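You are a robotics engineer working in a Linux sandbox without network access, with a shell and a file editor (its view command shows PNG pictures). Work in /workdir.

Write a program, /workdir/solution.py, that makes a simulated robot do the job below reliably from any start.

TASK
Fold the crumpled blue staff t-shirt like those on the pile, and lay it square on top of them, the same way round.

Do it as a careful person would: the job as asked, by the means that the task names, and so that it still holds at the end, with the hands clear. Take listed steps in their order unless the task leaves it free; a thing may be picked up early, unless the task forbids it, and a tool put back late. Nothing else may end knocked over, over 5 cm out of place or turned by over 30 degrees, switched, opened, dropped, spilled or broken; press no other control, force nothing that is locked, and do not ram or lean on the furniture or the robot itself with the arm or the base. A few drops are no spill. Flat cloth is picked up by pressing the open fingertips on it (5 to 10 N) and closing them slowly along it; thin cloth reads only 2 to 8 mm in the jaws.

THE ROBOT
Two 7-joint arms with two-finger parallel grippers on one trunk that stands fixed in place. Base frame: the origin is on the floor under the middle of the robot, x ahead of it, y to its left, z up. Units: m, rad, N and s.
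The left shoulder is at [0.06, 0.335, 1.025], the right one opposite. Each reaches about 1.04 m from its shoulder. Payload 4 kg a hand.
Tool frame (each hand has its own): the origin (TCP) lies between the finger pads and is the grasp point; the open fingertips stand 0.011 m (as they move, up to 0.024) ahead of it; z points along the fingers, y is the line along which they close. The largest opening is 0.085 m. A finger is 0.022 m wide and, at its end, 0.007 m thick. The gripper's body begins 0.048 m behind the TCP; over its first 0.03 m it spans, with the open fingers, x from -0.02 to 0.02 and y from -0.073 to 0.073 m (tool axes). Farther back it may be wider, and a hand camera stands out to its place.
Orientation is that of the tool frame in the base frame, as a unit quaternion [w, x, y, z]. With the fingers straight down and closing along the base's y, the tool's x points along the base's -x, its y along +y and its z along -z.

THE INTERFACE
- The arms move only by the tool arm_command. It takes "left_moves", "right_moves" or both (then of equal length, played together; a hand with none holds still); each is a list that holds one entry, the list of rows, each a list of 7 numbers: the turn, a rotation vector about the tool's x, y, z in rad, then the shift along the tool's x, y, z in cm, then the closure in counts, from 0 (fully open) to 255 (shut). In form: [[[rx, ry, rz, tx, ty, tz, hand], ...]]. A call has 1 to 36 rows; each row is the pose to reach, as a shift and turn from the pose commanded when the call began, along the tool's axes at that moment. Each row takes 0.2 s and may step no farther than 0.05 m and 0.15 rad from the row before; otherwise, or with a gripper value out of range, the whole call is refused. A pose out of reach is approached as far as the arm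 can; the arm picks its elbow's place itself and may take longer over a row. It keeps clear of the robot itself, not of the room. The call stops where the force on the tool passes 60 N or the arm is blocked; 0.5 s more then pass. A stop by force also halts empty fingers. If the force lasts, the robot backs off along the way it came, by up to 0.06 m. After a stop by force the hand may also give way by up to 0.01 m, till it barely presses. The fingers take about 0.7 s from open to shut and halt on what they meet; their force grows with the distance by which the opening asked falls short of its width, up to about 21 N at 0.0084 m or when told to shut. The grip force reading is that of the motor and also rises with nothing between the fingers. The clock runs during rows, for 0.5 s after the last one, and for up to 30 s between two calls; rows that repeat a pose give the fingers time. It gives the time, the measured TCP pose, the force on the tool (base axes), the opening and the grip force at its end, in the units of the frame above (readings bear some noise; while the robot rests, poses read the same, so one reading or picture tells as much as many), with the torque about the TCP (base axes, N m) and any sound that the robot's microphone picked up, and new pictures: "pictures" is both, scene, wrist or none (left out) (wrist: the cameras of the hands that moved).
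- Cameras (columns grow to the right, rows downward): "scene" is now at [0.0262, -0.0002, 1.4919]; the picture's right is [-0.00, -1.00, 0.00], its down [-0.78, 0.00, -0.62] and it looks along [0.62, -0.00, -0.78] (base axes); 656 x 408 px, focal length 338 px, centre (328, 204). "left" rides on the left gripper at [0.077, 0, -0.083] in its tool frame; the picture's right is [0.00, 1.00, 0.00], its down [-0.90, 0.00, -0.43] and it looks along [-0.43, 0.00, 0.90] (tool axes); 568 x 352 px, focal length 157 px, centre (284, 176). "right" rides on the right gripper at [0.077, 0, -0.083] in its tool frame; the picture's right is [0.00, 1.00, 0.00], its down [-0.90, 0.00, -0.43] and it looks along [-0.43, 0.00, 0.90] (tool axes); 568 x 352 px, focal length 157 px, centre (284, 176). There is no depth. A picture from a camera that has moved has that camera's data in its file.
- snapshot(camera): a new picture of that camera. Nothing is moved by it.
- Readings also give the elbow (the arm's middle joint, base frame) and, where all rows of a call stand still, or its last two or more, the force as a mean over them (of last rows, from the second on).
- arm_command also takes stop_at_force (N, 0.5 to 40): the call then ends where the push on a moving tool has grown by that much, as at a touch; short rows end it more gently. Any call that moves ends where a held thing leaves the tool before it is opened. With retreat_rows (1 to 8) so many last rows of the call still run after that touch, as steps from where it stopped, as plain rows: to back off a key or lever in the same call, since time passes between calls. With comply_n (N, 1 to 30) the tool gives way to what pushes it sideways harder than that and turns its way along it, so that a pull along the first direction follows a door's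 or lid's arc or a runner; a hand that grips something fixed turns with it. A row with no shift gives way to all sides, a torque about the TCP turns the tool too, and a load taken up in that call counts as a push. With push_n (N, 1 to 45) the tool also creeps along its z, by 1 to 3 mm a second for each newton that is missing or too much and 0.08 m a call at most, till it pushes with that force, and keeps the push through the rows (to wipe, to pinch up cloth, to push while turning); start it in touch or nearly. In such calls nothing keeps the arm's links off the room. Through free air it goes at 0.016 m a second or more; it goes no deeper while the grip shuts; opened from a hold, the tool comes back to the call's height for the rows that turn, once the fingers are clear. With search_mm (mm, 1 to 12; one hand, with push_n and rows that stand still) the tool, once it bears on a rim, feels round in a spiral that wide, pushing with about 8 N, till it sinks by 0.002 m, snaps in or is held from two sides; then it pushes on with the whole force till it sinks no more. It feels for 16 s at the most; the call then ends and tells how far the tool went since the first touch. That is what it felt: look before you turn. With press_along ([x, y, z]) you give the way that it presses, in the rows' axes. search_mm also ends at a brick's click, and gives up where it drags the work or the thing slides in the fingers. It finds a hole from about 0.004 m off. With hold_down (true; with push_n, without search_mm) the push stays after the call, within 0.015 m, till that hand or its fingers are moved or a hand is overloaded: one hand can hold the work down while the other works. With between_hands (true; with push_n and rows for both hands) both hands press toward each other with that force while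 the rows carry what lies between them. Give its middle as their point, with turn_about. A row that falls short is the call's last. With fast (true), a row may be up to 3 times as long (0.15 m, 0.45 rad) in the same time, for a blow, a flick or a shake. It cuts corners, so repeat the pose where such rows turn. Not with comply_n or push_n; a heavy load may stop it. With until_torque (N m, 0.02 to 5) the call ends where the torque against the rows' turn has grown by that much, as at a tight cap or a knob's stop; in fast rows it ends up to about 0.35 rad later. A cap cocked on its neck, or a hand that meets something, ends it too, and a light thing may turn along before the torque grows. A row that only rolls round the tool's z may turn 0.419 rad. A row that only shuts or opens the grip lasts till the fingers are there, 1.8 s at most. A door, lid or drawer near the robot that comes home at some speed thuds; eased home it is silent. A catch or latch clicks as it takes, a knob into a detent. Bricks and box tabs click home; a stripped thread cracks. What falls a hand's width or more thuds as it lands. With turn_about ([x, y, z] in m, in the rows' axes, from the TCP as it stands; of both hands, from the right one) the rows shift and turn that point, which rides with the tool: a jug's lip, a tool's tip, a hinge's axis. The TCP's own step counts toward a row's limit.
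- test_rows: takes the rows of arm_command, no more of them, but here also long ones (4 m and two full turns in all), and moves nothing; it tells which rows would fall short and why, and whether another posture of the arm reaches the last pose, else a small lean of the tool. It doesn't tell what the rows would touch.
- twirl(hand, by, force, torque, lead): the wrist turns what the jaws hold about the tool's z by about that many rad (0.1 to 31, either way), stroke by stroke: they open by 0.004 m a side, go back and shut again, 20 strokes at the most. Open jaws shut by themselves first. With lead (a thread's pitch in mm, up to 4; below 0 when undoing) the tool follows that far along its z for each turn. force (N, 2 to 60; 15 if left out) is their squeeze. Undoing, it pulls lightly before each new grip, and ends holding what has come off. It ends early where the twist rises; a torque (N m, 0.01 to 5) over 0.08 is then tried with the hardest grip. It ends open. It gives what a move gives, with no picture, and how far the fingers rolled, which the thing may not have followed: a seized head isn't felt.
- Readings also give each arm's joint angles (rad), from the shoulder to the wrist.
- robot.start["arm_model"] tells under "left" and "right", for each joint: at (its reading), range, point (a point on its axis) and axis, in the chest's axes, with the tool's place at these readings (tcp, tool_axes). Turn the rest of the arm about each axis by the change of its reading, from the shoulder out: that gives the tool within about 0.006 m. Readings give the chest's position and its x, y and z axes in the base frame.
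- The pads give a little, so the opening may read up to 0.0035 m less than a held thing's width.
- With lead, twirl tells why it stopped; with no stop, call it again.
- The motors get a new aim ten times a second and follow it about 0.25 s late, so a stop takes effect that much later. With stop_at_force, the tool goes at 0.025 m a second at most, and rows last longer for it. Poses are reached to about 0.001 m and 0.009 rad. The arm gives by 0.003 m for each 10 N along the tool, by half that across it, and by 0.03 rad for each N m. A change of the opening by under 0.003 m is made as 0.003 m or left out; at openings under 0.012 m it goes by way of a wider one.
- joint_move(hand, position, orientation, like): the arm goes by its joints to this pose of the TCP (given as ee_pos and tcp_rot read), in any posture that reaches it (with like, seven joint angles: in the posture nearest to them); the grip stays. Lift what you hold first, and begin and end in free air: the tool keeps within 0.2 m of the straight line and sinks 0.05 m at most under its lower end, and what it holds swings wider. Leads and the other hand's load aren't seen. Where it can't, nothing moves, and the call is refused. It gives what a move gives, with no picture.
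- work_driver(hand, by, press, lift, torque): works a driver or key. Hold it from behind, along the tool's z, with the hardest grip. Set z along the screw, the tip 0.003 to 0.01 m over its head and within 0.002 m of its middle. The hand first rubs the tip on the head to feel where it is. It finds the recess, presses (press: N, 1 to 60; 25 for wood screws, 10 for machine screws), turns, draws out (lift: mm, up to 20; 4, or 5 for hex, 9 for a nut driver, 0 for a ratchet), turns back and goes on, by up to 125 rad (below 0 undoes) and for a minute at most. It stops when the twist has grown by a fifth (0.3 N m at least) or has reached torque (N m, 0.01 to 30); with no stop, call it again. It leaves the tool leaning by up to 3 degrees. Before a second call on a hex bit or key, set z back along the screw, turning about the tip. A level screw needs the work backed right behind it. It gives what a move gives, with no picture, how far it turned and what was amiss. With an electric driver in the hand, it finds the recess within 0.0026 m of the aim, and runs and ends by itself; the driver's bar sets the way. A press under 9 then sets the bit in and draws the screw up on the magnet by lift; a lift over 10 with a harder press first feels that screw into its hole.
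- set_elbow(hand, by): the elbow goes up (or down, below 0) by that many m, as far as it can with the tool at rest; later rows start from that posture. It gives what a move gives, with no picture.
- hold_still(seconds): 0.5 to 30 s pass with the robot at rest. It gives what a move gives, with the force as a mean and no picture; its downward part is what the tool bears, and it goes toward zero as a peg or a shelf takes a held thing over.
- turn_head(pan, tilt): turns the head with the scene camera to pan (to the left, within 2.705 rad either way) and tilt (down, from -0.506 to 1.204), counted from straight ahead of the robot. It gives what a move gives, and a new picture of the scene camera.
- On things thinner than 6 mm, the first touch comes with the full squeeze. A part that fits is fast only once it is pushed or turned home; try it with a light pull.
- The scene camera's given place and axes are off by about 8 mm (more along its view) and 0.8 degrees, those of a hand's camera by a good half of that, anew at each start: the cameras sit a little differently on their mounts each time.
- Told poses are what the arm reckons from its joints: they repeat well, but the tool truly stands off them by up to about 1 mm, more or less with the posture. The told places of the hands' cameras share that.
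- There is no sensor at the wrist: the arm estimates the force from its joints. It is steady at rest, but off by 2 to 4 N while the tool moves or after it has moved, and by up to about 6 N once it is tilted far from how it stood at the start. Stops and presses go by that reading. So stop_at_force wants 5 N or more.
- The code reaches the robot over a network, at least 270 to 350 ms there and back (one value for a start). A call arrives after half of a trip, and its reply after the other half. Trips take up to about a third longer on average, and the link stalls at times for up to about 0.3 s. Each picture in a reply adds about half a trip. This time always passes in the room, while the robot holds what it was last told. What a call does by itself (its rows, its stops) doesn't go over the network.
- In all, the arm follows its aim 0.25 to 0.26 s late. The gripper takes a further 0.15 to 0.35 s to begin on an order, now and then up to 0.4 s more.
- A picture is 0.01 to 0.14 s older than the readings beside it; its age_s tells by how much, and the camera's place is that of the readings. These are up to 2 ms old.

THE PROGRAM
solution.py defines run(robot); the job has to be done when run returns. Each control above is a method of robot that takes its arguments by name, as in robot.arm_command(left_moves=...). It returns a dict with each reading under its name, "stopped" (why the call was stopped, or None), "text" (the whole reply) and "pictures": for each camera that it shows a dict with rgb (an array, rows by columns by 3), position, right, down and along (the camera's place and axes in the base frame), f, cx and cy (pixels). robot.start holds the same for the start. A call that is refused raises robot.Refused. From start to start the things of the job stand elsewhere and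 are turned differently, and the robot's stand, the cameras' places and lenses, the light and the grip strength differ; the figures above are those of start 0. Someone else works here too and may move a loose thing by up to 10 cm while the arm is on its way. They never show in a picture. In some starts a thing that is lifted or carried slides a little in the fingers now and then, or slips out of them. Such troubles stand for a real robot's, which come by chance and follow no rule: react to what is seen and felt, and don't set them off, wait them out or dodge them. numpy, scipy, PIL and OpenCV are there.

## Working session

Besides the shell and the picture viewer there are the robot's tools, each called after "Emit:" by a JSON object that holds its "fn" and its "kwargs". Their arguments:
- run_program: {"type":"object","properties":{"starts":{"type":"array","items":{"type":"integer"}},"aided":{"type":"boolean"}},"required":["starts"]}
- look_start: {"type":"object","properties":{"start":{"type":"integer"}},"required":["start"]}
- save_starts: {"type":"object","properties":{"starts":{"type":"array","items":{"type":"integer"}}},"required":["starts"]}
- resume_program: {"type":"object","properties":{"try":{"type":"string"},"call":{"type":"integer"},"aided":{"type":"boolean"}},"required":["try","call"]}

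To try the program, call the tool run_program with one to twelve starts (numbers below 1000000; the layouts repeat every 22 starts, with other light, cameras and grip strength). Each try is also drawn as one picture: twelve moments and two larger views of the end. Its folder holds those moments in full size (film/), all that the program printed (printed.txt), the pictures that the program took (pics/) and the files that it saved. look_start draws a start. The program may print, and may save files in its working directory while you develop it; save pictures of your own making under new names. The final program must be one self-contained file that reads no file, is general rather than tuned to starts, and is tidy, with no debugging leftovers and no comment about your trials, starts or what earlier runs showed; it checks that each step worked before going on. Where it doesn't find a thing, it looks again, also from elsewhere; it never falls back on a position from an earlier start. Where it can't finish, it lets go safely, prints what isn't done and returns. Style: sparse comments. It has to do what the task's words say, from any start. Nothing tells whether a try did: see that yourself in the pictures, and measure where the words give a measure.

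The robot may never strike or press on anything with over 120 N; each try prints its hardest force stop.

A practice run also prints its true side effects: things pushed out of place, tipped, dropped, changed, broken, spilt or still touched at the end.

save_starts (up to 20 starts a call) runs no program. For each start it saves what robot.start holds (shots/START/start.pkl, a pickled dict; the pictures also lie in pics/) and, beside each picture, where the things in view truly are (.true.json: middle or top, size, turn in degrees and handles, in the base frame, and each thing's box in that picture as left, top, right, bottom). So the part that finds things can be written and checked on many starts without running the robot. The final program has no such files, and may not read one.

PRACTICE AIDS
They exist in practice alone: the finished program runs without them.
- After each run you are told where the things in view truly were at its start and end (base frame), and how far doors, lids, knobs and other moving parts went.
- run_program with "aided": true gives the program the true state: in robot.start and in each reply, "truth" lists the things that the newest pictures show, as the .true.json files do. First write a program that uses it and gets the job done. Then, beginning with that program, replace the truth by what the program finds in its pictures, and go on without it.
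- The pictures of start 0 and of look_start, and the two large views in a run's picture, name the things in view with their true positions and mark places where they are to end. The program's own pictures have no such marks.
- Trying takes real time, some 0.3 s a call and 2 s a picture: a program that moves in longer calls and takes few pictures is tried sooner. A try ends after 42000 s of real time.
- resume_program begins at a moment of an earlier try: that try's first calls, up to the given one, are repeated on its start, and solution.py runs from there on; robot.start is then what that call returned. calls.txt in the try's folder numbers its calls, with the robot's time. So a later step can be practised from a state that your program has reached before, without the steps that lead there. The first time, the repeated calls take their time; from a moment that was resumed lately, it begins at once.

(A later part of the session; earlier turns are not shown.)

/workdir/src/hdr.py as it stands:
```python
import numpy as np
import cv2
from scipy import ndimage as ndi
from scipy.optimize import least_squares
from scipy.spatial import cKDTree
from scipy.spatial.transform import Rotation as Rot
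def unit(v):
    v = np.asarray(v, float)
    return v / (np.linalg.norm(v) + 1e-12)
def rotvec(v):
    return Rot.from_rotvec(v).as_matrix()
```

View /workdir/runs/054_start545/film.png

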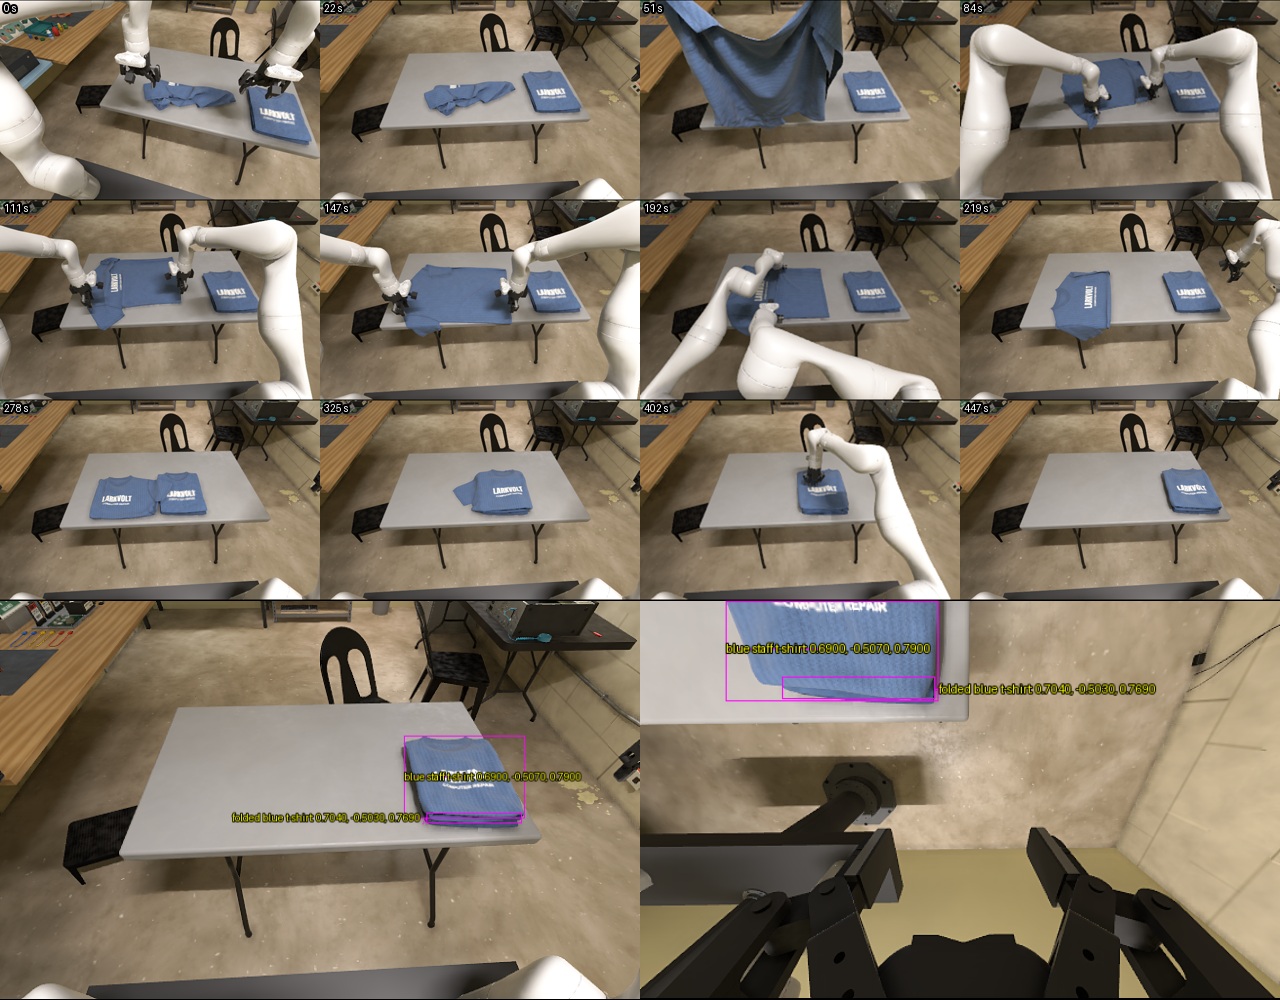

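```bash
cd /workdir; cmp solution.py dev/sol_final.py && echo final; ls runs/054_start545/film; ls runs/054_start545/pics/*.png | tail -6; cat src/t_end2.py | head -50
```

```text
final
00_0s.png
01_22s.png
02_51s.png
03_84s.png
04_111s.png
05_147s.png
06_192s.png
07_219s.png
08_278s.png
09_325s.png
10_402s.png
11_447s.png
runs/054_start545/pics/139_right.png
runs/054_start545/pics/140_right.png
runs/054_start545/pics/141_scene.png
runs/054_start545/pics/145_scene.png
runs/054_start545/pics/146_right.png
runs/054_start545/pics/147_scene.png
"""bare pile at the start and finished pile at the end, in base axes"""
from replay import *
ims=[]
G=np.stack(np.meshgrid(np.arange(0.22,-0.22,-0.001),np.arange(0.18,-0.18,-0.001),indexing='ij'),-1)
rows=[[],[]]
for pat in sys.argv[1:]:
  for run in sorted(glob.glob(f'/workdir/runs/{pat}*')):
    j=job_of(run); fs=sorted(glob.glob(run+'/pics/*_right.png'))
    pile=Pose((0.71,min((-0.504,-0.404,-0.554),key=lambda y:abs(y-j.pile.origin[1]))),0)
    for r,(f,z) in zip(rows,((fs[1],0.776),(fs[-1],0.797))):
        v=View('right',load(f),j.mounts['right']); marks,cloth=j.marks(v,z)
        uv=v.pixels(np.dstack([pile.at(G),np.full(G.shape[:2],z)])).astype(np.float32)
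        im=cv2.remap(v.picture['rgb'],uv[...,0],uv[...,1],cv2.INTER_CUBIC)
        im=np.ascontiguousarray((255*(im*0.68/np.median(im[100:340,80:280,2]))**1.3).clip(0,255).astype(np.uint8))
        m=largest(sample(cloth,pile.at(G))>0.5); q=G[m]; rect=cv2.minAreaRect(q.astype(np.float32))
        print(os.path.basename(run),v.position.round(2),'x %.3f %.3f y %.3f %.3f'%(q[:,0].min(),q[:,0].max(),q[:,1].min(),q[:,1].max()),np.round(rect[0],3),np.round(sorted(rect[1]),3))
        cv2.rectangle(im,(37,34),(323,406),(255,255,0),1); cv2.putText(im,os.path.basename(run),(2,12),0,0.45,(255,0,0),1); r.append(im)
Image.fromarray(np.vstack([np.hstack(r) for r in rows])).save('/workdir/pics/t.png')
```

```bash
cd /workdir/src; timeout 120 python3 t_end2.py 054_start545
```

```text
Traceback (most recent call last):
  File "/workdir/src/t_end2.py", line 8, in <module>
    j=job_of(run); fs=sorted(glob.glob(run+'/pics/*_right.png'))
  File "/workdir/src/replay.py", line 14, in job_of
    s=int(run.split('start')[-1]); j.mounts=pickle.load(open('/workdir/src/cal.pkl','rb'))[s][1]
                                            ~~~~~~~~~~~~~~~~~~~~~~~~~~~~~~~~~~~~~~~~~~~~~~^^^
KeyError: 545
```

View /workdir/pics/t.png

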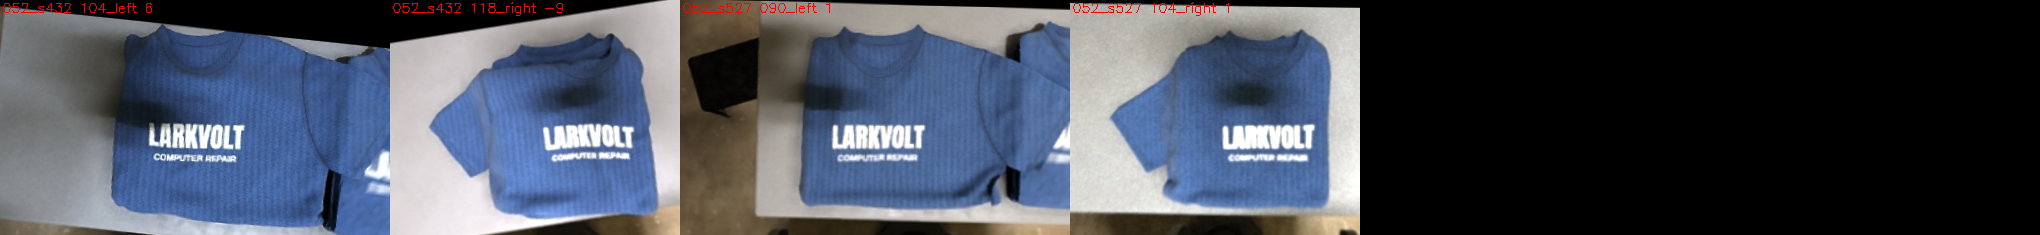

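```bash
cd /workdir/src; cat t_cal.py; sed -n 1,25p replay.py; rm -f /workdir/pics/t.png; timeout 100 python3 t_cal.py 054_start545 | tail -3; timeout 60 python3 t_end2.py 054_start545
```

```text
import sys,glob,time; sys.path.insert(0,'/workdir/dev')
from vis import load, Image
exec(open('hdr.py').read()+open('p1_view.py').read())
ims=[]
for s in (0,1,2,3,4,5,6,7,8,9,11,13):
    t=time.time()
    views=[View(n[4:],load(f'/workdir/runs/018_start{s}/pics/{n}.png')) for n in ('002_left','002_right','003_left','003_right','006_scene')]
    z=common_height(views[4],views[1])
    P,m=adjust(views,z)
    V=[View(v.name,v.picture,m[v.name]) for v in views]
    out=[]
    for W in (views,V):
        c=[]
        for k in (1,3,4):
            cl,wh,tb=segment(W[k].top(0.779)); wh&=MAP[...,1]<-0.36
            c.append(MAP[wh].mean(0)+[0,0.05*(s in(8,13))])
        out.append(np.round(1000*(np.array(c)-[0.67,-0.5])).astype(int).tolist())
    pz=P[(abs(P[:,0]-0.67)<0.05)&(abs(P[:,1]+0.53)<0.12),2]
    print(s,round(z,2),len(P),out,'pilez',np.round(np.median(pz),4),'low',np.round(np.percentile(P[:,2],[5,15]),3),round(time.time()-t,1))
    ims.append(np.mean([v.top(0.742) for v in (V[0],V[2],V[4])],0)[::-1,::-1][80:400,100:680])
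Image.fromarray(np.vstack([np.hstack(ims[i:i+3]) for i in range(0,12,3)]).astype(np.uint8)).save('/workdir/pics/t.png')
"""replay.py run:pic,pic ... : what the spreading step decides on saved pictures"""
import sys,glob,os,pickle; sys.path.insert(0,'/workdir/dev')
from vis import load, Image
src=''.join(open(f'/workdir/src/{f}.py').read() for f in ('p0_head','p1_view','p2_shapes','p3_rig','p4_job'))
exec(src)
np.set_printoptions(suppress=True,precision=3,linewidth=200)
def job_of(run):
    j=Job.__new__(Job)
    fs=sorted(glob.glob(run+'/**/state_*.pkl',recursive=True),key=lambda f:float(f.split('state_')[-1][:-4]))
    if fs:
        for k,v in pickle.load(open(fs[0],'rb')).items():
            setattr(j,k,Pose(*v[1:]) if isinstance(v,tuple) and len(v)==3 and isinstance(v[0],str) else v)
    else:
        s=int(run.split('start')[-1]); j.mounts=pickle.load(open('/workdir/src/cal.pkl','rb'))[s][1]
        j.table,j.print_z,j.pile_top,j.near_edge,j.left_edge=0.74,0.775,0.779,0.48,0.508; j.pile=Pose((0.71,-0.504),0.02)
    j.tried=[]; return j
if __name__=='__main__':
    ims=[]
    for a in sys.argv[1:]:
        r,ps=a.split(':'); run=glob.glob(f'/workdir/runs/{r}*')[0]; j=job_of(run)
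        for p in ps.split(','):
            j.see(load(f'{run}/pics/{int(p):03d}_scene.png')); m=j.shirt(); pose=fit_shirt(m); e=Edge(m); model=rim(SHIRT); ok=e.matches(model,pose,0.016)
            side=j.side_spots(pose,m) if area(m)>0.2 else None
            try: hold=side or j.corner_spots(m)
            except Mishap: hold=({},{})
Traceback (most recent call last):
  File "/workdir/src/t_cal.py", line 7, in <module>
    views=[View(n[4:],load(f'/workdir/runs/018_start{s}/pics/{n}.png')) for n in ('002_left','002_right','003_left','003_right','006_scene')]
                      ~~~~^^^^^^^^^^^^^^^^^^^^^^^^^^^^^^^^^^^^^^^^^^^^
  File "/workdir/dev/vis.py", line 4, in load
    d=json.load(open(p.replace('.png','.json')))
                ~~~~^^^^^^^^^^^^^^^^^^^^^^^^^^^
FileNotFoundError: [Errno 2] No such file or directory: '/workdir/runs/018_start0/pics/002_left.json'
Traceback (most recent call last):
  File "/workdir/src/t_end2.py", line 8, in <module>
    j=job_of(run); fs=sorted(glob.glob(run+'/pics/*_right.png'))
  File "/workdir/src/replay.py", line 14, in job_of
    s=int(run.split('start')[-1]); j.mounts=pickle.load(open('/workdir/src/cal.pkl','rb'))[s][1]
                                            ~~~~~~~~~~~~~~~~~~~~~~~~~~~~~~~~~~~~~~~~~~~~~~^^^
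KeyError: 545
```

```bash
cd /workdir/src; cat mkstate.py; timeout 90 python3 mkstate.py 054_start545 | tail -3; timeout 40 python3 t_end2.py 054_start545; ls -l /workdir/pics/t.png; cmp ../solution.py ../dev/sol_final.py && echo final
```

```text
"""rebuilds a state pkl for clean runs from their survey pictures"""
from replay import *
for run in sorted(glob.glob(f'/workdir/runs/{sys.argv[1]}*')):
    if glob.glob(run+'/state_*.pkl'): continue
    P=run+'/pics/'
    L=sorted(glob.glob(P+'*_left.png'))[1:3]
    v=[View(h,load(f.replace('left',h))) for f in L for h in HANDS]
    n=int(os.path.basename(L[1])[:3])
    sc=[f for f in sorted(glob.glob(P+'*_scene.png')) if int(os.path.basename(f)[:3])>n][0]
    v.append(View('scene',load(sc)))
    j=Job.__new__(Job); j.pile=None; spots,j.mounts=adjust(v,common_height(v[-1],v[1]))
    j.table,j.pile_top,j.print_z=0.741,0.78,0.774
    j.see(v[-1].picture); j.find_edges(View('left',v[0].picture,j.mounts['left'])); j.find_pile()
    keep={k:(('pose',x.origin,x.angle) if isinstance(x,Pose) else x) for k,x in j.__dict__.items() if k in ('mounts','table','print_z','pile_top','near_edge','left_edge','pile')}
    pickle.dump(keep,open(run+'/state_0.0.pkl','wb')); print(run,j.near_edge,j.left_edge,j.pile.origin)
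/workdir/runs/054_start545 0.47750000000000004 0.5050000000000001 [ 0.697 -0.495]
054_start545 [ 0.59 -0.42  1.13] x -0.183 0.158 y -0.132 0.140 [-0.013  0.004] [0.27  0.341]
054_start545 [ 0.66 -0.5   1.18] x -0.191 0.173 y -0.142 0.152 [-0.008  0.006] [0.29  0.358]
-rw-r--r-- 1 agent agent 332070 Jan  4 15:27 /workdir/pics/t.png
final
```

View /workdir/pics/t.png

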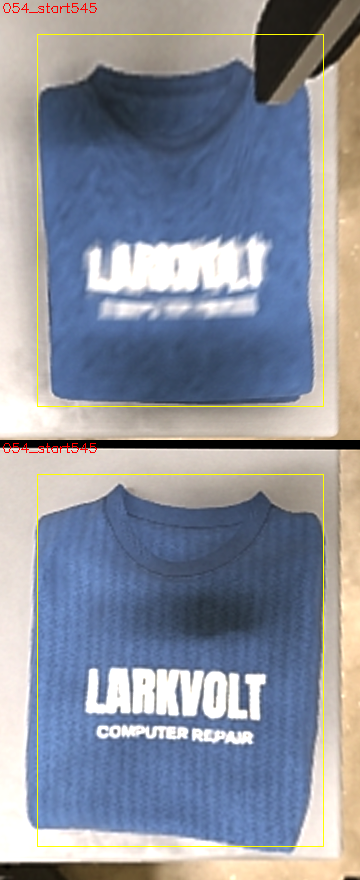

